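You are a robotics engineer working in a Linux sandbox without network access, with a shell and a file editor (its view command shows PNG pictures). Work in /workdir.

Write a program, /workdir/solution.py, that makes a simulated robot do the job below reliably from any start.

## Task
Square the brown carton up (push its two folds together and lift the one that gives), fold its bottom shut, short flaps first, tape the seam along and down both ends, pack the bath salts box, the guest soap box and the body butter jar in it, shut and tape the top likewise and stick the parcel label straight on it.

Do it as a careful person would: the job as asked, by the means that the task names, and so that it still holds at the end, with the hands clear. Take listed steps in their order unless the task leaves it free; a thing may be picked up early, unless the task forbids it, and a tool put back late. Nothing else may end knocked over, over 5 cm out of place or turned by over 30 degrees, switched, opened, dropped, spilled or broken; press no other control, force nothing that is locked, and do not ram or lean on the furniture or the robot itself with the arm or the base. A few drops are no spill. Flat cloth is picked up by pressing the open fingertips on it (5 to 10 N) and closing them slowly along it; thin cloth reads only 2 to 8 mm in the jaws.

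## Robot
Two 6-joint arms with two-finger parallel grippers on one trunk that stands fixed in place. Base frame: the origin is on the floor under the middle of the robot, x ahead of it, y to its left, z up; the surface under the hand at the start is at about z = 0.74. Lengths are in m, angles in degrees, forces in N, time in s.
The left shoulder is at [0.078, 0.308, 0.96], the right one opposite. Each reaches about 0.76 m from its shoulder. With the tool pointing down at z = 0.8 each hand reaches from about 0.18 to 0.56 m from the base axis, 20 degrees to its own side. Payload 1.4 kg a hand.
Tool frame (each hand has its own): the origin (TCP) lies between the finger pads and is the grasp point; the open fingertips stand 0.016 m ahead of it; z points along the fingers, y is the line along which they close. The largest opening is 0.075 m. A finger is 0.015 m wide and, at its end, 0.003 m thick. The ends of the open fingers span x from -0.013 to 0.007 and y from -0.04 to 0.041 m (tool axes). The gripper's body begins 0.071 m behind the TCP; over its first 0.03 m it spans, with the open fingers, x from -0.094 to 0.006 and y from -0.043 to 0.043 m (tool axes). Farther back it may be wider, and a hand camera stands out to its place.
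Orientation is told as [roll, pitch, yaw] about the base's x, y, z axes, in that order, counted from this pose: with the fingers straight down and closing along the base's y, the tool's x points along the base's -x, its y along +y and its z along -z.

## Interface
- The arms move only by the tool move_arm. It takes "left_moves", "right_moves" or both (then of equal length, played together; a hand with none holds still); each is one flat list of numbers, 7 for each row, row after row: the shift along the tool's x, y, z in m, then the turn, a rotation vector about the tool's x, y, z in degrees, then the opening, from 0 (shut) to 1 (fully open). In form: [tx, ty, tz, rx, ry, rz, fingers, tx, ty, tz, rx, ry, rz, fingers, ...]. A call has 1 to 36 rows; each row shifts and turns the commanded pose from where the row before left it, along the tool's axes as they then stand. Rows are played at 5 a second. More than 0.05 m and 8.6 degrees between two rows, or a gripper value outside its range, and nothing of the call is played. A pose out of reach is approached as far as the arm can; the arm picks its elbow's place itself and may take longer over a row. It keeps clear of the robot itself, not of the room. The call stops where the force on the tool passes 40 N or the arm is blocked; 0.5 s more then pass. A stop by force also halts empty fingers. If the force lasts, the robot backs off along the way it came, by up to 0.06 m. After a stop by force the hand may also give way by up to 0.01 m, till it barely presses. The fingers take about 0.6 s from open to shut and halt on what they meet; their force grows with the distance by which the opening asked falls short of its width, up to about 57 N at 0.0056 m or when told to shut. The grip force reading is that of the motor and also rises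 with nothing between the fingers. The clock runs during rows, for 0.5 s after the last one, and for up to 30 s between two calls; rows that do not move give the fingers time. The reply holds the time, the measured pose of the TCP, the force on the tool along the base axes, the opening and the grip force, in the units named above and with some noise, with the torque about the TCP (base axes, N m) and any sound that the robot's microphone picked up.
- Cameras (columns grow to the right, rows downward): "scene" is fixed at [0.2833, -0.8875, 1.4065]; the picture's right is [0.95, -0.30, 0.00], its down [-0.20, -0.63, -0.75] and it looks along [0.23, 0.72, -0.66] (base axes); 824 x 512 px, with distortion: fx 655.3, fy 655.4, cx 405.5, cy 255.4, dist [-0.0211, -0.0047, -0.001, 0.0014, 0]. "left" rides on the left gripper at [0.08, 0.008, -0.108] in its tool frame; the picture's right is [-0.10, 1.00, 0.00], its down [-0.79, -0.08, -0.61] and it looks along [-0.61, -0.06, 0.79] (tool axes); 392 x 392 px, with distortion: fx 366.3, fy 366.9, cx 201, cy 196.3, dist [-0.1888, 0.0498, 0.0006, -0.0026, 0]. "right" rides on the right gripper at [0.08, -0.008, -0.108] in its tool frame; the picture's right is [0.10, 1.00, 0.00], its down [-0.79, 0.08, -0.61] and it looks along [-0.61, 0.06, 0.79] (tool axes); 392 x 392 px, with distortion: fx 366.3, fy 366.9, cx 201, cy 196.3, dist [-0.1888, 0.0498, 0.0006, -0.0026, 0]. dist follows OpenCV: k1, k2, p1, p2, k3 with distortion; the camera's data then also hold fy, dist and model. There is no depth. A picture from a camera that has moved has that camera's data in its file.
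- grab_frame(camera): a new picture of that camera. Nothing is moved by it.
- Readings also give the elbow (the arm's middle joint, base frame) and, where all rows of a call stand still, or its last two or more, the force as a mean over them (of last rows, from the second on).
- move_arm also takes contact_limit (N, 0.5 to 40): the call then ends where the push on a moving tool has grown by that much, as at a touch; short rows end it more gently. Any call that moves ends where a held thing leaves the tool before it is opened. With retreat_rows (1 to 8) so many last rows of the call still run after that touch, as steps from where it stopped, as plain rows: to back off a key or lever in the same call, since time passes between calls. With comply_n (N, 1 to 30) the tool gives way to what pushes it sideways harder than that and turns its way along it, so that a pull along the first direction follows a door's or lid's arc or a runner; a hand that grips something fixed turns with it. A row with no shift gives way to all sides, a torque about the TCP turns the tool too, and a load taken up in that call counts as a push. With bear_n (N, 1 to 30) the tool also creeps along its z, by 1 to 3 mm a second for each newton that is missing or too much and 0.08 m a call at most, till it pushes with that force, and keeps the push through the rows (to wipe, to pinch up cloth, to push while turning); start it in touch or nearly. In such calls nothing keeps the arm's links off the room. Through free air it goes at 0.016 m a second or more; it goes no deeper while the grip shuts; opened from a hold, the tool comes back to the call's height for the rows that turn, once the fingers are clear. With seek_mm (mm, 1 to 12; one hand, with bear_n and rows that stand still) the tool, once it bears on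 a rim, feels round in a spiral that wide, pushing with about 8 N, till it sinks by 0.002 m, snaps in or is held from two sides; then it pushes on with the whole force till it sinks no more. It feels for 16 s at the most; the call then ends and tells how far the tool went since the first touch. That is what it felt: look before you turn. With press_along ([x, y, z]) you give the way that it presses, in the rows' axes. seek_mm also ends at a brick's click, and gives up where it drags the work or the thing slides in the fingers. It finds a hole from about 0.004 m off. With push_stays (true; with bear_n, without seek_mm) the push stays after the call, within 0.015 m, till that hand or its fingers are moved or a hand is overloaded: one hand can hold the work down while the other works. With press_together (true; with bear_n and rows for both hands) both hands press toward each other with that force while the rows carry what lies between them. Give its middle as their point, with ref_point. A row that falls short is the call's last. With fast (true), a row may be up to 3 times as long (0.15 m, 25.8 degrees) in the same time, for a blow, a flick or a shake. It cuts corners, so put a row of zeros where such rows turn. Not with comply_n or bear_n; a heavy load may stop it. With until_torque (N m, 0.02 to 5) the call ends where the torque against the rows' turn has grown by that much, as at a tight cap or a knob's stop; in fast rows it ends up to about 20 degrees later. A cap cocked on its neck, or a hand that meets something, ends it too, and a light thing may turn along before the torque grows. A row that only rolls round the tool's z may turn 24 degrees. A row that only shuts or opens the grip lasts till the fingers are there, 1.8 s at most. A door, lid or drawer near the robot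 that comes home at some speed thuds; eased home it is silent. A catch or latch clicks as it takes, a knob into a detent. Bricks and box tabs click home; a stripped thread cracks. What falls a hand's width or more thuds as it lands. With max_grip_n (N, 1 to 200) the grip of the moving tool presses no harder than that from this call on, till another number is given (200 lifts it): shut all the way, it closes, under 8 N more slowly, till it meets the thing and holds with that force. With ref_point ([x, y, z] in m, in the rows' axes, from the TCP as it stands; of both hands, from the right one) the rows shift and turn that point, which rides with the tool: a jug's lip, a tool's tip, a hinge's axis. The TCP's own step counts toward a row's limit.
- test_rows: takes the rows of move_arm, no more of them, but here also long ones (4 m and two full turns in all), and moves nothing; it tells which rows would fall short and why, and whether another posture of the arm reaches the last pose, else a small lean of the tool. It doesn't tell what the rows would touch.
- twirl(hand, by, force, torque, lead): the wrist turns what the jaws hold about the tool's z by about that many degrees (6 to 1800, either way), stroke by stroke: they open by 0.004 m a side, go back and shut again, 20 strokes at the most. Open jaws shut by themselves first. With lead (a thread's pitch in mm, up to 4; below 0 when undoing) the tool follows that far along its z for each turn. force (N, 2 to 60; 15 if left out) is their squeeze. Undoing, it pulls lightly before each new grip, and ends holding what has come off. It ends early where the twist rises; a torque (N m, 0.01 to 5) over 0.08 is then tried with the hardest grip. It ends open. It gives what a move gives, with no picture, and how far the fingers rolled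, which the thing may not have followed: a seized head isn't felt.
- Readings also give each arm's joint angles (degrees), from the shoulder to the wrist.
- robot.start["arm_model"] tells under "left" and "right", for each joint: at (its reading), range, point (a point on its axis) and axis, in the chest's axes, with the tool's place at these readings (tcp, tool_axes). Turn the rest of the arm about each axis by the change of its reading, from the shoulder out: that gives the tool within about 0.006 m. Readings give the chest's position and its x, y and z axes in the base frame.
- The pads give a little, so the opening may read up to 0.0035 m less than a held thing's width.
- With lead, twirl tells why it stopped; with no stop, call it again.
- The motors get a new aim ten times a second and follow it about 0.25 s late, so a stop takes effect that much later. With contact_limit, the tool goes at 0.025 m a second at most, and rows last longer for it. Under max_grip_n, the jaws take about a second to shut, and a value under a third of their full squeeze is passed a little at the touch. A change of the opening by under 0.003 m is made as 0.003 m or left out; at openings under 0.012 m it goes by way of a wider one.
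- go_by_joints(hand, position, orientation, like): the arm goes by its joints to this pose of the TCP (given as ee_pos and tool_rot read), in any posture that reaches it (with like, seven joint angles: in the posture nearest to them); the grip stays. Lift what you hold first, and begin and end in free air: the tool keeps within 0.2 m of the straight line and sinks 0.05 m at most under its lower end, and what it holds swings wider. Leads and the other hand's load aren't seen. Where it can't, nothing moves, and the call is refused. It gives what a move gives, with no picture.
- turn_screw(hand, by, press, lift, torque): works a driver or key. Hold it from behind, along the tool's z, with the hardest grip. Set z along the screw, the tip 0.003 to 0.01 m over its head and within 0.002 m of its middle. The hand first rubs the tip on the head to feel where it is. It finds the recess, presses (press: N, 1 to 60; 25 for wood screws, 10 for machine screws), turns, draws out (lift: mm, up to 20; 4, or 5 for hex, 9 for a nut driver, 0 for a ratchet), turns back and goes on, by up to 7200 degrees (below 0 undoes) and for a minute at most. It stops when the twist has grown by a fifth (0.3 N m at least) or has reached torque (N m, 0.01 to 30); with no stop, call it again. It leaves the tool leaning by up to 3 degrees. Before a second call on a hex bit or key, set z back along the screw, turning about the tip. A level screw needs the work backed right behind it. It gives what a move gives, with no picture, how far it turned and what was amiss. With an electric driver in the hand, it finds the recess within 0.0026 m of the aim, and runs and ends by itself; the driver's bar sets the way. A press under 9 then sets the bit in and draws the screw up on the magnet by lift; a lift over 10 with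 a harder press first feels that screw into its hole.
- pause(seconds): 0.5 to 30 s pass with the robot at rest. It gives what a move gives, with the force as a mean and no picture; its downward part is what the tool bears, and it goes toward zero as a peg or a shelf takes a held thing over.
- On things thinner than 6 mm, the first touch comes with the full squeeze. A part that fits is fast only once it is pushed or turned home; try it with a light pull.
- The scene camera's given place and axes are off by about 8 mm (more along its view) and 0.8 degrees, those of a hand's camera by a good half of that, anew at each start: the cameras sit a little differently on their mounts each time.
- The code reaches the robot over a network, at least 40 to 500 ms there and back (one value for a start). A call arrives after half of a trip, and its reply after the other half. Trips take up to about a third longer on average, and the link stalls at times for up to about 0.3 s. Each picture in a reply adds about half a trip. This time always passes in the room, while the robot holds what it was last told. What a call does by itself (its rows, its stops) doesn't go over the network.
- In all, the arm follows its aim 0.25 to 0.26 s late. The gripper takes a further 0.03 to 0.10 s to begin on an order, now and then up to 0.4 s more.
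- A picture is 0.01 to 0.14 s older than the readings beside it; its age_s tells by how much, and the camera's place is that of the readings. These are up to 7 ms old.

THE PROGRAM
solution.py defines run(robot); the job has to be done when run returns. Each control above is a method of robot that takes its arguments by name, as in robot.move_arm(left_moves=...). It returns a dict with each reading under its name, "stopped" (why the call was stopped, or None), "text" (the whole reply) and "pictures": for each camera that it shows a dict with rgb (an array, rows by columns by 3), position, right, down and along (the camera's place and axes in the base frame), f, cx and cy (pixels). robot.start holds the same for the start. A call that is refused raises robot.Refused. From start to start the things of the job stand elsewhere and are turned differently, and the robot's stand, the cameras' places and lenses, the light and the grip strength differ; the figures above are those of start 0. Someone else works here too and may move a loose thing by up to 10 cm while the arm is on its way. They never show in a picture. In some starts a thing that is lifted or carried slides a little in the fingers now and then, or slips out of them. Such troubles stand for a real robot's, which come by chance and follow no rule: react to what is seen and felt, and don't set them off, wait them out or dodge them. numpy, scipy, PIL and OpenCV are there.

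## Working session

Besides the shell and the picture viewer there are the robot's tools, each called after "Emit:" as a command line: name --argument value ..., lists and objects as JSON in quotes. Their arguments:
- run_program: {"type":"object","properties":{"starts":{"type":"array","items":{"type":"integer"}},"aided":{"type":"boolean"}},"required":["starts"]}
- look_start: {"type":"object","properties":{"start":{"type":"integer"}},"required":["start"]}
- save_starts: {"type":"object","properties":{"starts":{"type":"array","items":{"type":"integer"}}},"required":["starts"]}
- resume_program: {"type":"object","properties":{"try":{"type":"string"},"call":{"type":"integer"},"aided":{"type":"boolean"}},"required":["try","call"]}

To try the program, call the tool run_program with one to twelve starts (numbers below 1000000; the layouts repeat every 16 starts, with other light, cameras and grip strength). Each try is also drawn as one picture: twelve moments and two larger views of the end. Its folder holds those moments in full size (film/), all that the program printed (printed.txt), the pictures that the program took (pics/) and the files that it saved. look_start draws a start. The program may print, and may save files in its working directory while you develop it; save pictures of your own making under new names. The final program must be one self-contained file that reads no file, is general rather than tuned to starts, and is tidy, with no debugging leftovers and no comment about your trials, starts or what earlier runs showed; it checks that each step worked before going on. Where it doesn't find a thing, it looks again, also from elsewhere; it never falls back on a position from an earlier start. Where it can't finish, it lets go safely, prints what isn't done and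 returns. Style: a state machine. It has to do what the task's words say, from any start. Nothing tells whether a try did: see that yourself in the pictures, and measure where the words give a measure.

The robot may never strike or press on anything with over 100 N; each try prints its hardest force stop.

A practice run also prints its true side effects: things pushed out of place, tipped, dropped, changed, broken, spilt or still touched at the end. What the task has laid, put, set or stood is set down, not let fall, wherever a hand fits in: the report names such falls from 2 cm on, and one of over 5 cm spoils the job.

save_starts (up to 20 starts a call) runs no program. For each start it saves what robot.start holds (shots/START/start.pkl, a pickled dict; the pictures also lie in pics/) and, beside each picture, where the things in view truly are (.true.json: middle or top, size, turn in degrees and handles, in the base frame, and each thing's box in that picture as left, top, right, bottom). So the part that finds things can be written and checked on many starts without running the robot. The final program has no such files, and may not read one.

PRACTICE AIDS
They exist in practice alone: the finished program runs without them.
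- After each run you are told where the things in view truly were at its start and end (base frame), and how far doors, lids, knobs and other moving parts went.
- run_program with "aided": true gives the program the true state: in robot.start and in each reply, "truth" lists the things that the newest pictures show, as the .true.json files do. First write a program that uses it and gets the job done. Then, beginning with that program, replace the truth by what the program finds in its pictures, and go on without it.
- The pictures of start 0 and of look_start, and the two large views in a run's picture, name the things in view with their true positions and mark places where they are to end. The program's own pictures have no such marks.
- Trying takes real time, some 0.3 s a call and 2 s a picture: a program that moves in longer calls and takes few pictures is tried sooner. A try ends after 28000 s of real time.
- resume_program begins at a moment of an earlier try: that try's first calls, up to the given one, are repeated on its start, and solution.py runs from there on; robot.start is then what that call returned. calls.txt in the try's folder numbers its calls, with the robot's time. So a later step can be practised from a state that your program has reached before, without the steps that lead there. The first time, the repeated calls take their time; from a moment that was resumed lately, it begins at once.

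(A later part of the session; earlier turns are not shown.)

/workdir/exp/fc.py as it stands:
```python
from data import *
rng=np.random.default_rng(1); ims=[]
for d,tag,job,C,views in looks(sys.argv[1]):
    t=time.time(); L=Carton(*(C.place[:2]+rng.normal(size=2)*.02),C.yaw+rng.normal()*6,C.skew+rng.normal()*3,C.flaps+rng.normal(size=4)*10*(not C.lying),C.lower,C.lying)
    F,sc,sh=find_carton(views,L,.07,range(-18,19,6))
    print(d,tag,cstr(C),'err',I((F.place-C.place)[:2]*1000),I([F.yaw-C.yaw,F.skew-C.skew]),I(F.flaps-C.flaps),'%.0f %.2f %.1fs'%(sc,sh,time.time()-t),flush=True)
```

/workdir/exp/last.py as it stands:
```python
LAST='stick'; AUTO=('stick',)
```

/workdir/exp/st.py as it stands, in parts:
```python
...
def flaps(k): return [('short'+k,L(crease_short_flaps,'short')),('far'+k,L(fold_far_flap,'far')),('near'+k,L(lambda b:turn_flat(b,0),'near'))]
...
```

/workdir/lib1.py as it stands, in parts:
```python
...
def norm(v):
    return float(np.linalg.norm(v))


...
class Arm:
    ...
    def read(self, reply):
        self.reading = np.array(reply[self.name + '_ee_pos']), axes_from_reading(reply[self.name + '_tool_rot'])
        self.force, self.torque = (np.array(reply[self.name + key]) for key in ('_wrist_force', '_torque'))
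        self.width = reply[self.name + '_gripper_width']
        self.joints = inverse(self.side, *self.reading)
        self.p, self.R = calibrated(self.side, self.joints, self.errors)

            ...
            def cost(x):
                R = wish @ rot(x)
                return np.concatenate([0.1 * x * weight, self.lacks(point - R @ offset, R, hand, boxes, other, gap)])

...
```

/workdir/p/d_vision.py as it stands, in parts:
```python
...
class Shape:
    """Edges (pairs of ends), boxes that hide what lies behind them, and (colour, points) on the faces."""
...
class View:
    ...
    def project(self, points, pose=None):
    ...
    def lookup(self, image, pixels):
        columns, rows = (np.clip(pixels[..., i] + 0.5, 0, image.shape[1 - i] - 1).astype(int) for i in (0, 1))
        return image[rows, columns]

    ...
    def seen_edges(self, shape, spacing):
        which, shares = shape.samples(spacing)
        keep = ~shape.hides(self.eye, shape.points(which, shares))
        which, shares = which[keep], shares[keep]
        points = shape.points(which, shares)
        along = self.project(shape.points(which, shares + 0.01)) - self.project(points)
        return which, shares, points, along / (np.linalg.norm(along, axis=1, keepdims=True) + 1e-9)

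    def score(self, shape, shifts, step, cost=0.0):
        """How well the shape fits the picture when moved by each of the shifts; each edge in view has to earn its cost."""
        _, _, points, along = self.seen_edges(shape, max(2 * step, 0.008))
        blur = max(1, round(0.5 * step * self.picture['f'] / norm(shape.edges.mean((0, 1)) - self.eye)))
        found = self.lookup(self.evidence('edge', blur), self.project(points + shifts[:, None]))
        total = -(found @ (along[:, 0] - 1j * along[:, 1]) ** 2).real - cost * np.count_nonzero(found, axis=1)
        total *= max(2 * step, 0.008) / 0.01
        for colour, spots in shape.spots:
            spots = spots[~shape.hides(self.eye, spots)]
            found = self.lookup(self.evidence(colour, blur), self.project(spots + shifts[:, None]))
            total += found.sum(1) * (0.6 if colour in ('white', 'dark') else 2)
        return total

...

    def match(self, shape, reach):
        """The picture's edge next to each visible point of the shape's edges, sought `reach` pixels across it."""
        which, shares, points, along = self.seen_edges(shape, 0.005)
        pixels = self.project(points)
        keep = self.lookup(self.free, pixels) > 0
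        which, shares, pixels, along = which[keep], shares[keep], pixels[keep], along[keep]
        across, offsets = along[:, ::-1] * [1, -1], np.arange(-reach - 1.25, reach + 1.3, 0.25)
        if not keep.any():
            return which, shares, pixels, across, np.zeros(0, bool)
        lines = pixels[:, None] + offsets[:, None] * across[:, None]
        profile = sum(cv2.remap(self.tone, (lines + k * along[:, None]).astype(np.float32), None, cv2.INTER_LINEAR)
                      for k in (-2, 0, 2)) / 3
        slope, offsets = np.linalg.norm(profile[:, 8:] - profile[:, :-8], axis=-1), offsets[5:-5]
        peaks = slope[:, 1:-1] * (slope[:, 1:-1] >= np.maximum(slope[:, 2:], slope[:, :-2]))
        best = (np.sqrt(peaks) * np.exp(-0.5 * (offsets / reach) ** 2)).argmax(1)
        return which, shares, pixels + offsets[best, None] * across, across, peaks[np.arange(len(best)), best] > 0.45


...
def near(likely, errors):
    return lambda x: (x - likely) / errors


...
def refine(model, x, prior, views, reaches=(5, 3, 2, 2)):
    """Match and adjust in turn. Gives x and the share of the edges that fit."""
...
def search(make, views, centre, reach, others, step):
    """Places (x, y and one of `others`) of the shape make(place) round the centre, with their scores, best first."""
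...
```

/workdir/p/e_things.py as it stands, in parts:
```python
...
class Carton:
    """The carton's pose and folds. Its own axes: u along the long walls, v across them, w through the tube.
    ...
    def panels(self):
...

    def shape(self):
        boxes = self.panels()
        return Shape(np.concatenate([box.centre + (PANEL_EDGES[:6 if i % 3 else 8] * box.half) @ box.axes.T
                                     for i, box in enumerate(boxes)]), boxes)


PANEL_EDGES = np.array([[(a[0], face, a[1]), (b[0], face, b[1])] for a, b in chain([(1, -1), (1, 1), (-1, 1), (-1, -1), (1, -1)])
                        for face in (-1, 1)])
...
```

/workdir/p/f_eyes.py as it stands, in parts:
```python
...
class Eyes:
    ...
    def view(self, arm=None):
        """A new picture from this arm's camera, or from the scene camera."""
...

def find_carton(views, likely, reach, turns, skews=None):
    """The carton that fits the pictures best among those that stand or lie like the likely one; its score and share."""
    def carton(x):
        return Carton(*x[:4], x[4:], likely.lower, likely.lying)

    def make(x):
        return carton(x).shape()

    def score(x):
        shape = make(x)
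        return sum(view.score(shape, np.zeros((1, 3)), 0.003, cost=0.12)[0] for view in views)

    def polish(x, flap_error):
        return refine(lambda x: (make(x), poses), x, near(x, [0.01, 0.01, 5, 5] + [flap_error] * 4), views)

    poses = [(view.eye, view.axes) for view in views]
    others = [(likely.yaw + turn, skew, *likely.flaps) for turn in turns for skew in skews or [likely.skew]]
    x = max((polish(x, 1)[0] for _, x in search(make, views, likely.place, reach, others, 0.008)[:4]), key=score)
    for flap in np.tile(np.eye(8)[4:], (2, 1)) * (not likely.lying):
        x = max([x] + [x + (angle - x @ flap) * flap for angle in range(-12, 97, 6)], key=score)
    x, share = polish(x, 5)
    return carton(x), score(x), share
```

```bash
cd /workdir; python3 - <<'E'
s=open('/workdir/p/d_vision.py').read()
s=s.replace("def score(self, shape, shifts, step, cost=0.0):","def score(self, shape, shifts, step):")
s=s.replace('''when moved by each of the shifts; each edge in view has to earn its cost."""''','''when moved by each of the shifts."""''')
s=s.replace('''        total = -(found @ (along[:, 0] - 1j * along[:, 1]) ** 2).real - cost * np.count_nonzero(found, axis=1)
        total *= max(2 * step, 0.008) / 0.01
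''','''        total = -(found @ (along[:, 0] - 1j * along[:, 1]) ** 2).real * max(2 * step, 0.008) / 0.01
''')
s=s.replace('''    def match(self, shape, reach):''','''    def profiles(self, pixels, along, offsets):
        """The tone across an edge at each of its pixels, as a mean over a short stretch of it."""
        lines = pixels[:, None] + offsets[:, None] * (along[:, ::-1] * [1, -1])[:, None]
        return np.mean([cv2.remap(self.tone, (lines + k * along[:, None]).astype(np.float32), None, cv2.INTER_LINEAR)
                        for k in (-4, -2, 0, 2, 4)], 0)

    def support(self, shape):
        """What speaks for the shape's edges, less what speaks against them."""
        _, _, pixels, along = self.free_edges(shape, 0.008)
        if not len(pixels):
            return 0.0
        profile = self.profiles(pixels, along, np.arange(-2, 3.0))
        return (np.minimum(np.linalg.norm(profile[:, 2:] - profile[:, :-2], axis=-1).max(1), 2) / 2 - 0.4).sum()

    def free_edges(self, shape, spacing):
        which, shares, points, along = self.seen_edges(shape, spacing)
        pixels = self.project(points)
        keep = self.lookup(self.free, pixels) > 0
        return which[keep], shares[keep], pixels[keep], along[keep]

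    def match(self, shape, reach):''')
s=s.replace('''        which, shares, points, along = self.seen_edges(shape, 0.005)
        pixels = self.project(points)
        keep = self.lookup(self.free, pixels) > 0
        which, shares, pixels, along = which[keep], shares[keep], pixels[keep], along[keep]
''','''        which, shares, pixels, along = self.free_edges(shape, 0.005)
''').replace("        if not keep.any():\n            return which","        if not len(pixels):\n            return which").replace('''        lines = pixels[:, None] + offsets[:, None] * across[:, None]
        profile = sum(cv2.remap(self.tone, (lines + k * along[:, None]).astype(np.float32), None, cv2.INTER_LINEAR)
                      for k in (-2, 0, 2)) / 3
''','''        profile = self.profiles(pixels, along, offsets)
''')
open('/workdir/p/d_vision.py','w').write(s)
s=open('/workdir/p/e_things.py').read()
i=s.index("    def shape(self):"); j=s.index("PANEL_EDGES =")
s=s[:i]+'''    def shape(self, flap=None):
        """The whole carton, or only the free edge of one upper flap."""
        boxes = self.panels()
        edges = [box.centre + (PANEL_EDGES[:6 if i % 3 else 8] * box.half) @ box.axes.T for i, box in enumerate(boxes)]
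        return Shape(np.concatenate(edges) if flap is None else edges[3 * flap + 1][2:4], boxes)


'''+s[j:]
open('/workdir/p/e_things.py','w').write(s)
s=open('/workdir/p/f_eyes.py').read()
i=s.index("def find_carton")
s=s[:i]+'''def find_carton(views, likely, reach, turns, skews=None):
    """The carton that fits the pictures best among those that stand or lie like the likely one, and how well it does."""
    def carton(x):
        return Carton(*x[:4], x[4:], likely.lower, likely.lying)

    def support(x, flap=None):
        shape = carton(x).shape(flap)
        return sum(view.support(shape) for view in views)

    def polish(x):
        return refine(lambda x: (carton(x).shape(), poses), x, near(x, [0.01, 0.01, 5, 5, 5, 5, 5, 5]), views)

    poses = [(view.eye, view.axes) for view in views]
    others = [(likely.yaw + turn, skew, *likely.flaps) for turn in turns for skew in skews or [likely.skew]]
    found = search(lambda x: carton(x).shape(), views, likely.place, reach, others, 0.008)
    x = max((polish(x)[0] for _, x in found[:5]), key=support)
    for flap in () if likely.lying else (0, 2, 1, 3):
        tries = [np.where(np.arange(8) == 4 + flap, angle, x) for angle in range(-12, 93, 4)]
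        x = max(tries, key=lambda x: support(x, flap) - 0.2 * abs(x[4 + flap] - likely.flaps[flap]))
    x, share = polish(x)
    return carton(x), support(x), share


'''
open('/workdir/p/f_eyes.py','w').write(s)
E
./mk.sh exp/st.py exp/last.py; (python3 -W ignore exp/fc.py "08*" > /tmp/a.txt & python3 -W ignore exp/fc.py "09*" > /tmp/b.txt; wait); cat /tmp/a.txt /tmp/b.txt
```

```text
080_start13 lying lie(548,-225,-89,46)(1,0,2,1) err (0,-1) (0,-1) (1,0,2,-2) 285 0.69 1.1s
080_start13 stood lie(558,-218,-87,31)(0,-1,2,1) err (1,-2) (0,0) (3,2,-2,-2) 335 0.71 1.0s
080_start13 short lie(557,-215,-88,3)(0,0,0,0) err (0,-4) (0,1) (-4,-2,0,-1) 299 0.65 1.1s
081_start13 lying lie(563,-310,-79,88)(0,0,0,0) err (0,1) (-1,0) (0,0,1,2) 355 0.82 1.1s
082_start5 lying lie(518,-208,-92,85)(0,0,0,0) err (0,-5) (1,2) (4,4,-3,0) 415 0.76 1.1s
082_start5 stood lie(381,-94,-89,79)(0,-1,-1,0) err (-7,2) (0,-2) (0,1,5,-2) 26 0.50 1.0s
082_start6 lying lie(382,-231,-92,86)(0,0,0,0) err (0,13) (0,-4) (-1,-5,-1,2) 313 0.68 1.1s
083_start5 stood lie(482,-137,-100,74)(0,0,0,1) err (-1,-2) (0,0) (6,0,-4,0) 442 0.82 1.0s
087_start6 stood legs(455,-168,-85,89)(0,0,11,0) err (2,1) (0,1) (0,-1,0,0) 517 0.68 1.4s
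088_start5 stood legs(487,-128,-101,88)(0,0,1,0) err (2,0) (0,2) (1,0,-1,0) 557 0.74 1.3s
088_start5 short legs(496,-132,-101,89)(0,60,1,61) err (-3,2) (2,-2) (3,1,-3,-1) 454 0.67 1.2s
088_start5 trap legs(491,-128,-102,89)(0,86,26,83) err (1,-2) (0,0) (0,-2,0,0) 623 0.79 1.3s
089_start5 shift legs(461,-146,-91,86)(0,0,1,0) err (2,-1) (1,-1) (-2,0,1,-1) 483 0.68 1.5s
089_start5 short legs(468,-151,-89,87)(-1,60,-1,59) err (3,1) (-1,0) (0,-1,2,2) 479 0.68 1.3s
089_start5 trap legs(465,-151,-90,88)(-1,88,25,80) err (0,-1) (0,0) (-3,-2,1,0) 585 0.76 1.4s
090_start5 far lie(572,-122,-97,88)(1,59,-3,58) err (6,-4) (0,0) (1,5,-10,-3) 160 0.68 0.9s
091_start5 far legs(487,-157,-89,90)(-1,87,44,86) err (1,-1) (0,0) (1,-3,0,-1) 708 0.77 1.4s
091_start5 near legs(483,-160,-90,90)(45,87,43,87) err (1,-1) (0,-1) (1,-2,0,0) 483 0.80 1.2s
092_start5 taped legs(501,-126,-81,91)(90,90,90,90) err (3,0) (0,0) (0,2,0,2) 502 0.76 1.1s
093_start5 taped legs(484,-158,-89,90)(90,90,90,90) err (2,1) (0,0) (-2,2,0,2) 299 0.71 1.2s
093_start5 spun legs(460,-196,-17,90)(90,90,90,90) err (0,0) (1,-2) (1,-6,-46,2) 226 0.58 1.2s
093_start5 spun legs(469,-197,-92,90)(90,90,90,90) err (2,1) (0,0) (-2,2,1,2) 229 0.68 1.1s
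093_start5 taped legs(472,-196,-92,90)(90,90,90,90) err (1,-1) (0,1) (-63,-2,-28,-50) 117 0.46 1.2s
093_start5 lay up(502,-196,-92,90)(1,1,0,-1) err (2,-1) (1,0) (0,-1,0,-1) 521 0.76 1.4s
093_start5 rise lie(461,-148,-91,90)(90,90,90,90) err (-1,2) (0,0) (-4,-1,3,-1) 269 0.70 1.0s
094_start5 flip up(442,-147,-95,90)(0,1,0,-1) err (2,-1) (1,-1) (0,-1,0,0) 513 0.75 1.3s
096_start5 packed up(442,-147,-95,90)(0,1,0,-1) err (0,0) (1,0) (0,-1,-1,-1) 574 0.77 1.3s
096_start5 packed up(442,-147,-95,90)(0,1,0,-1) err (2,-2) (0,0) (2,-2,1,0) 461 0.73 1.4s
096_start5 packed up(442,-147,-95,90)(0,1,0,-1) err (1,0) (1,-1) (0,-1,0,0) 509 0.69 1.3s
097_start5 shift up(444,-146,-94,90)(0,1,0,-1) err (0,-1) (0,1) (0,-1,-1,0) 496 0.75 1.2s
097_start5 short up(444,-146,-94,90)(0,62,0,56) err (3,0) (0,1) (-2,0,2,1) 488 0.71 1.0s
097_start5 far up(457,-147,-94,91)(0,85,44,88) err (0,-1) (0,0) (0,-2,1,-1) 540 0.85 1.0s
097_start5 near up(458,-147,-93,90)(44,88,44,88) err (1,-2) (0,1) (-1,-2,2,0) 432 0.82 1.0s
097_start5 taped up(458,-147,-93,90)(90,90,89,90) err (2,0) (0,1) (0,2,1,-49) 296 0.70 1.0s
097_start5 spun up(462,-194,-13,91)(88,90,90,90) err (0,1) (0,0) (-32,2,-4,-94) 269 0.69 1.0s
097_start5 spun up(455,-195,-89,91)(88,90,90,90) err (2,0) (0,1) (-1,2,-27,2) 129 0.59 0.9s
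097_start5 taped up(455,-195,-89,91)(89,90,90,90) err (2,-1) (0,1) (-60,2,-26,2) 207 0.57 0.9s
```

```bash
cd /workdir && ls p exp && wc -l p/*.py && cat mk.sh && cat p/a_geometry.py p/e_things.py
```

```text
exp:
a.py
body.py
body2.py
br.py
br2.py
cal.py
cal2.py
cal3.py
cal4.py
cal5.py
cal6.py
cal7.py
cal8.py
calib21.pkl
calib3.pkl
calib40.pkl
calib5.pkl
calib8.pkl
col1.py
cr.py
cross.py
data.py
dbg.py
e1.py
e2.py
e3.py
e4.py
f1.py
fc.py
fing.py
flip.py
fold.py
g1.py
g2.py
g3.py
g4.py
gf.py
gun.py
ik1.py
ik2.py
je.py
k1.py
k2.py
lab.py
last.py
lay.py
off.py
old_flaps.py
old_stand.py
over.py
p0.py
pf.py
plan.py
q1.py
q2.py
q3.py
s1.py
s2.py
s3.py
s4.py
s5.py
s6.py
s7.py
sp1.py
spin.py
sq.py
st.py
sv.py
sv2.py
sv3.py
sv4.py
sv5.py
t1.py
t2.py
t3.py
t4.py
t5.py
t6.py
tp1.py
tp2.py
tp3.py
tp4.py
tp5.py
turn.py
util.py
x1.py
x2.py

p:
a_geometry.py
b_kinematics.py
c_motion.py
d_vision.py
dev.py
e_things.py
f_eyes.py
g_survey.py
h_square.py
i_flaps.py
j_tape.py
k_pack.py
l_label.py
z_job.py
   73 p/a_geometry.py
  180 p/b_kinematics.py
  213 p/c_motion.py
  224 p/d_vision.py
  111 p/dev.py
  140 p/e_things.py
  178 p/f_eyes.py
   82 p/g_survey.py
  162 p/h_square.py
  106 p/i_flaps.py
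  127 p/j_tape.py
  126 p/k_pack.py
   29 p/l_label.py
    9 p/z_job.py
 1760 total
#!/bin/bash
# mk.sh [-m "mark1.pkl mark2.pkl"] extra files : dev build of solution.py from p/[a-z]_*.py
cd /workdir; H="MARK=None"
if [ "$1" = -m ]; then H="MARK='$(python3 -c "
import pickle,sys
M=[pickle.load(open(f,'rb')) for f in sys.argv[1:]]; print(*[(f.split('/')[-2],m['n']) for f,m in zip(sys.argv[1:],M)],file=sys.stderr); print(pickle.dumps(M).hex())" $2)'"; shift; shift; fi
cat p/[a-z]_*.py p/dev.py > lib1.py
(cat lib1.py; echo "$H"; cat "$@") > solution.py; python3 -m py_compile solution.py
import contextlib
import math

import cv2
import numpy as np
from scipy.optimize import least_squares
from scipy.spatial.transform import Rotation

# ---------------------------------------------------------------- geometry

UP = np.array([0.0, 0.0, 1.0])
DOWN = np.diag([-1.0, 1.0, -1.0])
TABLE = 0.74


def sind(a):
    return math.sin(math.radians(a))


def cosd(a):
    return math.cos(math.radians(a))


def norm(v):
    return float(np.linalg.norm(v))


def unit(v):
    return np.asarray(v, float) / norm(v)


def cross(a, b):
    return np.array([a[1] * b[2] - a[2] * b[1], a[2] * b[0] - a[0] * b[2], a[0] * b[1] - a[1] * b[0]], float)


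def heading(a):
    return np.array([cosd(a), sind(a), 0.0])


def bearing(v):
    return math.degrees(math.atan2(v[1], v[0]))


def wrap(a, period=360):
    return (a + period / 2) % period - period / 2


def rot(v):
    return cv2.Rodrigues(np.radians(np.asarray(v, float)))[0]


def rotvec(R):
    return np.degrees(Rotation.from_matrix(R).as_rotvec())


def aim(z, y=None, x=None):
    """Tool axes from the fingers' direction and either the closing line or the camera's side."""
    z = unit(z)
    y = cross(z, x) if y is None else np.asarray(y, float)
    y = unit(y - z * (z @ y))
    return np.column_stack([cross(y, z), y, z])


class Box:
    def __init__(self, centre, axes, half):
        self.centre, self.half = np.asarray(centre, float), np.asarray(half, float)
        self.axes = rot(axes * UP) if np.isscalar(axes) else axes

    def distance(self, points):
        d = np.abs((points - self.centre) @ self.axes) - self.half
        return np.sqrt((np.maximum(d, 0) ** 2).sum(-1)) + np.minimum(d.max(-1), 0)


# ---------------------------------------------------------------- what the things look like

TRAY_FLOOR, LABEL_HEIGHT = TABLE + 0.004, TABLE + 0.075
SIZES = {'salts': (0.12, 0.052, 0.038), 'soap': (0.078, 0.05, 0.03), 'jar': (0.05, 0.05, 0.04)}
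LABEL = (0.114, 0.076)
LONG, SHORT, DEEP, FLAP, CARD = 0.24, 0.17, 0.101, 0.086, 0.004
FLAT_SKEW = 2.2
ROLLER, ROLLER_RADIUS, GUN_HEIGHT = np.array([0.2303, -0.034, 0]), 0.0125, 0.029


def chain(points):
    return list(zip(points, points[1:]))


def outline(length, width, z):
    return chain([(length * i / 2, width * j / 2, z) for i, j in ((1, 1), (-1, 1), (-1, -1), (1, -1), (1, 1))])


def circle(radius, z, count=16):
    return np.array([radius * heading(360 * i / count) + z * UP for i in range(count + 1)])


def dots(xs, ys, z):
    return np.array([(x, y, z) for x in xs for y in ys])


def printed_box(size, colour):
    length, width, height = size
    top, xs = TRAY_FLOOR + height, length * np.linspace(-0.42, 0.42, 7)
    posts = [(a, (*a[:2], TRAY_FLOOR)) for a, _ in outline(length, width, top)]
    return Shape(outline(length, 0.7 * width, top) + posts, [Box([0, 0, top - height / 2], 0, np.divide(size, 2))],
                 [('white', dots(xs, width * np.array([-0.27, 0.27]), top)),
                  (colour, dots(xs, width * np.array([-0.43, 0.43]), top))])


def jar_shape():
    radius, top = SIZES['jar'][0] / 2, TRAY_FLOOR + SIZES['jar'][2]
    return Shape(chain(circle(radius, top)), [Box([0, 0, top - 0.02], yaw, [0.018, 0.018, 0.02]) for yaw in (0, 45)],
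                 [('white', circle(0.02, top, 10)), ('pink', circle(radius, top - 0.024, 10))])


def label_shape():
    """The label on its feeder; it overhangs toward -x."""
    return Shape(outline(*LABEL, LABEL_HEIGHT), [Box([0.026, 0, TABLE + 0.036], 0, [0.059, 0.06, 0.036])],
                 [('white', dots(np.linspace(-0.05, 0.05, 6), (-0.033, 0, 0.033), LABEL_HEIGHT)),
                  ('dark', dots(np.linspace(-0.02, 0.07, 5), (-0.048, 0.048), LABEL_HEIGHT))])


def tray_shape():
    places = np.linspace(-0.09, 0.09, 7)
    return Shape(outline(0.2, 0.21, TABLE + 0.011), [Box([0, 0, TABLE], 0, [0.1, 0.105, 0.004])],
                 [('green', dots(places, places, TRAY_FLOOR))])


def fingers_shape():
    """The open fingers' outline as the hand's camera sees it, in tool axes."""
    line = FINGER + [0, 0.0375, 0]
    return Shape(chain(line) + chain(line * [1, -1, 1]))


def gun_shape():
    """The tape gun on its side, from the middle of its handle."""
    hub, roller = np.array([0.1244, 0.027, TABLE + 0.0557]), np.array([0.2303, -0.034, TABLE + 0.055])
    edges = outline(0.129, 0.017, TABLE + 0.047) + outline(0.129, 0.017, TABLE + 0.011)
    edges += chain(hub + circle(0.0542, 0, 24)) + chain(hub + circle(0.0378, 0, 24)) + chain(roller + circle(0.0125, 0, 12))
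    solids = [Box([0, 0, TABLE + 0.029], 0, [0.0645, 0.0085, 0.018]), Box(roller - 0.027 * UP, 0, [0.012, 0.012, 0.027]),
              *(Box(hub - 0.027 * UP, yaw, [0.05, 0.021, 0.027]) for yaw in (0, 45, 90, 135))]
    return Shape(edges, solids, [('blue', dots(np.linspace(-0.055, 0.055, 20), [0], TABLE + 0.047)),
                                 ('blue', hub + circle(0.028, 0, 10)), ('dark', roller + circle(0.005, 0, 4))])


def leaflet_shape(lean=27):
    """The leaflet's board, from the middle of its foot; it leans toward +x."""
    board = Shape(outline(0.297, 0.42, 0), [Box([0, 0, -0.06], 0, [0.148, 0.21, 0.06])],
                  [('paper', dots((-0.14, 0.14), np.linspace(-0.2, 0.2, 11), 0)),
                   ('paper', dots(np.linspace(-0.1, 0.1, 5), (-0.203, 0.203), 0))])
    R = rot([0, lean - 90, 0])
    return board.moved(TABLE * UP + 0.1485 * R[:, 0], R)


class Carton:
    """The carton's pose and folds. Its own axes: u along the long walls, v across them, w through the tube.

    Walls and their upper flaps are numbered 0 (at -v), 1 (at +u), 2 (at +v) and 3 (at -u); `lower` is the angle of the
    other four flaps. A lying carton rests on wall 0 and is placed by that wall's middle.
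    """

    def __init__(self, x, y, yaw, skew=90.0, flaps=(0, 0, 0, 0), lower=0, lying=False):
        self.yaw, self.skew, self.flaps, self.lower, self.lying = yaw, skew, np.array(flaps, float), lower, lying
        self.u, self.v = heading(yaw), UP if lying else heading(yaw + 90)
        self.axes = np.column_stack([self.u, self.v, cross(self.u, self.v)])
        self.place = np.array([x, y, TABLE])
        self.slant = cosd(skew) * self.u + sind(skew) * self.v
        self.middle = self.place + (CARD * UP + SHORT / 2 * self.slant if lying
                                    else (DEEP / 2 + (CARD / 2 if lower else FLAP)) * UP)
        self.rim = self.middle + DEEP / 2 * self.axes[:, 2]

    def wall(self, i):
        """A wall's middle, its axes (along, outward, through the tube), its length and its depth."""
        along, side = (self.u, self.slant, -self.u, -self.slant)[i], (-self.slant, self.u, self.slant, -self.u)[i]
        out = cross(along, self.axes[:, 2])
        return (self.middle + side * (SHORT, LONG)[i % 2] / 2 + out * CARD / 2, np.column_stack([along, out, self.axes[:, 2]]),
                (LONG, SHORT)[i % 2], DEEP - 2 * CARD * (i % 2))

    def on_flap(self, i, angle, radius, along=0.0):
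        """A point on the outer face of upper flap i, were it folded by this angle."""
        middle, axes, _, depth = self.wall(i)
        return middle + axes @ ([along, 0, depth / 2] + rot([angle, 0, 0]) @ [0, CARD / 2, radius])

    def panels(self):
        boxes = []
        for i in range(4):
            middle, axes, length, depth = self.wall(i)
            boxes.append(Box(middle, axes, [length / 2, CARD / 2, depth / 2]))
            for end, angle in ((1, self.flaps[i]), (-1, self.lower)):
                bent = axes * [1, 1, end] @ rot([angle, 0, 0])
                boxes.append(Box(middle + end * depth / 2 * axes[:, 2] + FLAP / 2 * bent[:, 2], bent,
                                 [length / 2 - 0.003, CARD / 2, FLAP / 2]))
        return boxes

    def bulk(self):
        """One box round it all."""
        corners = (self.shape().edges.reshape(-1, 3) - self.middle) @ self.axes
        low, high = corners.min(0), corners.max(0)
        return Box(self.middle + self.axes @ (low + high) / 2, self.axes, (high - low) / 2)

    def shape(self, flap=None):
        """The whole carton, or only the free edge of one upper flap."""
        boxes = self.panels()
        edges = [box.centre + (PANEL_EDGES[:6 if i % 3 else 8] * box.half) @ box.axes.T for i, box in enumerate(boxes)]
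        return Shape(np.concatenate(edges) if flap is None else edges[3 * flap + 1][2:4], boxes)


PANEL_EDGES = np.array([[(a[0], face, a[1]), (b[0], face, b[1])] for a, b in chain([(1, -1), (1, 1), (-1, 1), (-1, -1), (1, -1)])
                        for face in (-1, 1)])
SHAPES = {'salts': printed_box(SIZES['salts'], 'teal'), 'soap': printed_box(SIZES['soap'], 'purple'), 'jar': jar_shape(),
          'label': label_shape(), 'tray': tray_shape(), 'gun': gun_shape(), 'leaflet': leaflet_shape(),
          'flat': Carton(0, 0, 0, skew=FLAT_SKEW, lying=True).shape()}
```

```bash
cd /workdir && cat p/c_motion.py
```

```text
# ---------------------------------------------------------------- moving

PARKED = np.array([-15.0, 8, 85, 75, 90, 0])


class Trouble(Exception):
    """A step did not go as it should."""


class Stopped(Trouble):
    """The robot ended a move by itself."""


class Slipped(Stopped):
    """What the fingers held has become thinner or is gone."""


def axes_from_reading(angles):
    return Rotation.from_euler('xyz', angles, degrees=True).as_matrix() @ DOWN


def raised(pose, height):
    return (pose[0] + height * UP, *pose[1:])


class Arm:
    def __init__(self, side, reply):
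        self.side, self.name = side, 'left' if side == LEFT else 'right'
        self.load, self.weight, self.idle = np.zeros((0, 4)), 0.0, True
        self.errors, self.trim = np.zeros(ARM_ERRORS), np.zeros(6)
        self.read(reply)
        self.opening = min(self.width / 0.075, 1.0)
        self.restart()

    def read(self, reply):
        self.reading = np.array(reply[self.name + '_ee_pos']), axes_from_reading(reply[self.name + '_tool_rot'])
        self.force, self.torque = (np.array(reply[self.name + key]) for key in ('_wrist_force', '_torque'))
        self.width = reply[self.name + '_gripper_width']
        self.joints = inverse(self.side, *self.reading)
        self.p, self.R = calibrated(self.side, self.joints, self.errors)

    def restart(self):
        self.command, self.trim = self.reading, np.zeros(6)
        self.goal = (self.p, self.R, self.opening)

    def correct(self, errors):
        self.errors = errors
        self.p, self.R = calibrated(self.side, self.joints, errors)
        self.goal = (*calibrated(self.side, inverse(self.side, *self.command) - self.trim, errors), self.opening)

    def joints_for(self, p, R):
        """The joint readings at which the tool truly has this pose."""
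        R = R @ rot(-0.4 * self.errors[-3:])
        joints = inverse(self.side, p - R @ (0.005 * self.errors[-6:-3]), R)
        return joints - self.errors[:-6] @ bending(self.side, joints)

    def command_for(self, p, R):
        joints = self.joints_for(p, R) + self.trim
        if self.weight:
            joints = joints + give(self.side, joints, self.weight * UP, self.load[0, :3])
        places, axes, _ = forward(self.side, joints)
        return places[0], axes[0]

    def shape(self, opening=None):
        return np.vstack([hand_balls(self.opening if opening is None else opening), self.load])

    def balls(self, pose=None):
        p, R, opening = pose or (self.p, self.R, self.opening)
        return arm_balls(self.side, inverse(self.side, p, R), self.shape(opening))

    def tip(self, offset=TIP):
        return self.p + self.R @ offset

    def lacks(self, p, R, hand, boxes, other=None, gap=0.012):
        """By how much each joint and each part of the arm comes too near to its limit; 2 counts as a degree or 4 mm."""
        joints = inverse(self.side, p, R)
        room = clearance(self.side, joints, hand, boxes, other)
        return np.concatenate([2 * np.maximum(4 - slack(joints - 2 * self.errors[:6]), 0).ravel(),
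                               500 * np.maximum(gap - room, 0).ravel()])

    def margin(self, p, R, hand, boxes, other=None):
        """For many poses: the room round the arm, or less where a joint is near its limit."""
        p, R = np.broadcast_arrays(p[..., None], R)
        joints = inverse(self.side, p[..., 0].reshape(-1, 3), R.reshape(-1, 3, 3))
        room = 0.004 * (slack(joints - 2 * self.errors[:6]).min(1) - 1.5)
        fine = room > 0
        if fine.any():
            room[fine] = np.minimum(room[fine], clearance(self.side, joints[fine], hand, boxes, other).min(1))
        return np.where(fine, room, room - 0.05).reshape(R.shape[:-2])

    def can(self, p, R, opening, boxes):
        return self.margin(p, R, np.vstack([hand_balls(opening, tips=False), self.load]), boxes) > 0.01

    def backed(self, *shifts, boxes=(), opening=None):
        """Poses with the fingertips shifted from where they are, the hand leaning as far as its reach needs."""
        return self.fit([self.tip() + shift for shift in shifts], self.R, TIP, self.opening if opening is None else opening, boxes)

    def pressing(self, pose, force, at=TIP):
        """What to ask of the soft joints for the hand to have this pose while its point `at` pushes with this force."""
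        joints = inverse(self.side, *pose[:2])
        places, axes, _ = forward(self.side, joints + give(self.side, joints, force, at))
        return places[0], axes[0], pose[2]

    def fit(self, points, wishes, offset=TIP, opening=0.0, boxes=(), weight=1.0, other=None, gap=0.012):
        """Poses, in reach and clear, that have the hand's point `offset` at the points and are nearest to the wished axes."""
        hand, poses, turn = np.vstack([hand_balls(opening, tips=False), self.load]), [], np.zeros(3)
        for point, wish in zip(points, np.broadcast_to(wishes, (len(points), 3, 3))):
            def cost(x):
                R = wish @ rot(x)
                return np.concatenate([0.1 * x * weight, self.lacks(point - R @ offset, R, hand, boxes, other, gap)])

            turn = least_squares(cost, turn, x_scale=10, max_nfev=40, ftol=1e-3).x
            poses.append((point - wish @ rot(turn) @ offset, wish @ rot(turn), opening))
        return poses


class Hands:
    def __init__(self, robot):
        self.robot = robot
        self.left, self.right = Arm(LEFT, robot.start), Arm(RIGHT, robot.start)
        self.heard = ''

    def other(self, arm):
        return self.right if arm is self.left else self.left

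    def take(self, reply):
        for arm in (self.left, self.right):
            if arm.name + '_ee_pos' in reply:
                arm.read(reply)
        self.heard += ' '.join(line for line in reply['text'].split('\n') if 'heard' in line)
        return reply

    def wait(self, seconds):
        self.take(self.robot.pause(seconds=seconds))

    def move(self, left=None, right=None, step=0.04, turn=7.5, **options):
        """Straight lines through way points (place, axes, opening); None keeps a part, and both hands keep pace."""
        ways = {arm: way if isinstance(way, list) else [way]
                for arm, way in ((self.left, left), (self.right, right)) if way is not None}
        poses = {arm: [arm.goal] for arm in ways}
        for points in zip(*ways.values()):
            legs = []
            for arm, point in zip(ways, points):
                last = poses[arm][-1]
                p, R, opening = (old if new is None else new for old, new in zip(last, (*point, None, None)))
                legs.append((last, p - last[0], rotvec(last[1].T @ R), opening))
            count = max(1, *(math.ceil(max(norm(shift) / step, norm(spin) / turn)) for _, shift, spin, _ in legs))
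            for arm, (last, shift, spin, opening) in zip(ways, legs):
                poses[arm] += [(last[0] + shift * i / count, last[1] @ rot(spin * i / count), opening)
                               for i in range(1, count + 1)]
        for first in range(1, len(poses[arm]), 30):
            self.play({arm: poses[arm][first:first + 30] for arm in ways}, options)

    def play(self, poses, options):
        moves = {}
        for arm, rows in poses.items():
            moves[arm.name + '_moves'] = flat = []
            arm.idle = False
            for p, R, opening in rows:
                (p0, R0), (p1, R1) = arm.command, arm.command_for(p, R)
                shift, spin = R0.T @ (p1 - p0), rotvec(R0.T @ R1)
                shift, spin = shift / max(1, norm(shift) / 0.0495), spin / max(1, norm(spin) / 8.5)
                flat += [float(x) for x in (*shift, *spin, opening)]
                arm.command, arm.goal, arm.opening = (p0 + R0 @ shift, R0 @ rot(spin)), (p, R, opening), opening
        reply = self.take(self.robot.move_arm(**moves, **options))
        if reply['stopped'] or 'out of reach' in reply['text']:
            for arm in poses:
                arm.restart()
            if not reply['stopped']:
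                raise Trouble('a pose was out of reach')
            raise (Slipped if 'left the tool' in reply['stopped'] else Stopped)(reply['stopped'])

    def go(self, arm, way, **options):
        self.move(**{arm.name: way}, **options)

    def route(self, arm, pose, boxes):
        """Way points to the pose through free air."""
        p, R, opening = pose
        joints = inverse(arm.side, *arm.goal[:2])
        knots, hit = plan_route(arm.side, joints, inverse(arm.side, p, R), arm.shape(max(opening, arm.opening)), boxes,
                                self.other(arm).balls())
        if hit > 0.008:
            raise Trouble('no clear way for the ' + arm.name + ' arm')
        places, axes, _ = forward(arm.side, np.vstack([np.linspace(a, b, 40) for a, b in zip([joints, *knots], knots)]))
        way, last = [], 0
        for i in range(1, len(places) - 1):
            if norm(places[i + 1] - places[last]) > 0.04 or (axes[i + 1] * axes[last]).sum() < 1 + 2 * cosd(7.5):
                way.append((places[i], axes[i], opening))
                last = i
        return way + [pose]

    def travel(self, arm, way, boxes):
        """Through free air to the first pose of the way, and straight on to the others; an idle arm makes room."""
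        other, arm.trim = self.other(arm), np.zeros(6)
        if other.idle and min(arm_gap(arm.balls(pose), other.balls()).min() for pose in way) < 0.04:
            self.park(other, boxes)
        self.go(arm, self.route(arm, way[0], boxes) + way[1:])

    def park(self, arm, boxes):
        places, axes, _ = forward(arm.side, PARKED)
        if norm(places[0] - arm.p) > 0.04:
            arm.trim = np.zeros(6)
            self.go(arm, self.route(arm, (places[0], axes[0], arm.opening), boxes))
        arm.idle = True

    def settle(self, *arms):
        """Make up for what the soft joints stay behind their command."""
        self.wait(0.5)
        for arm in arms:
            arm.trim = arm.trim + np.clip(arm.joints_for(*arm.goal[:2]) - arm.joints, -4, 4)
        self.move(**{arm.name: [arm.goal] * 2 for arm in arms})
```

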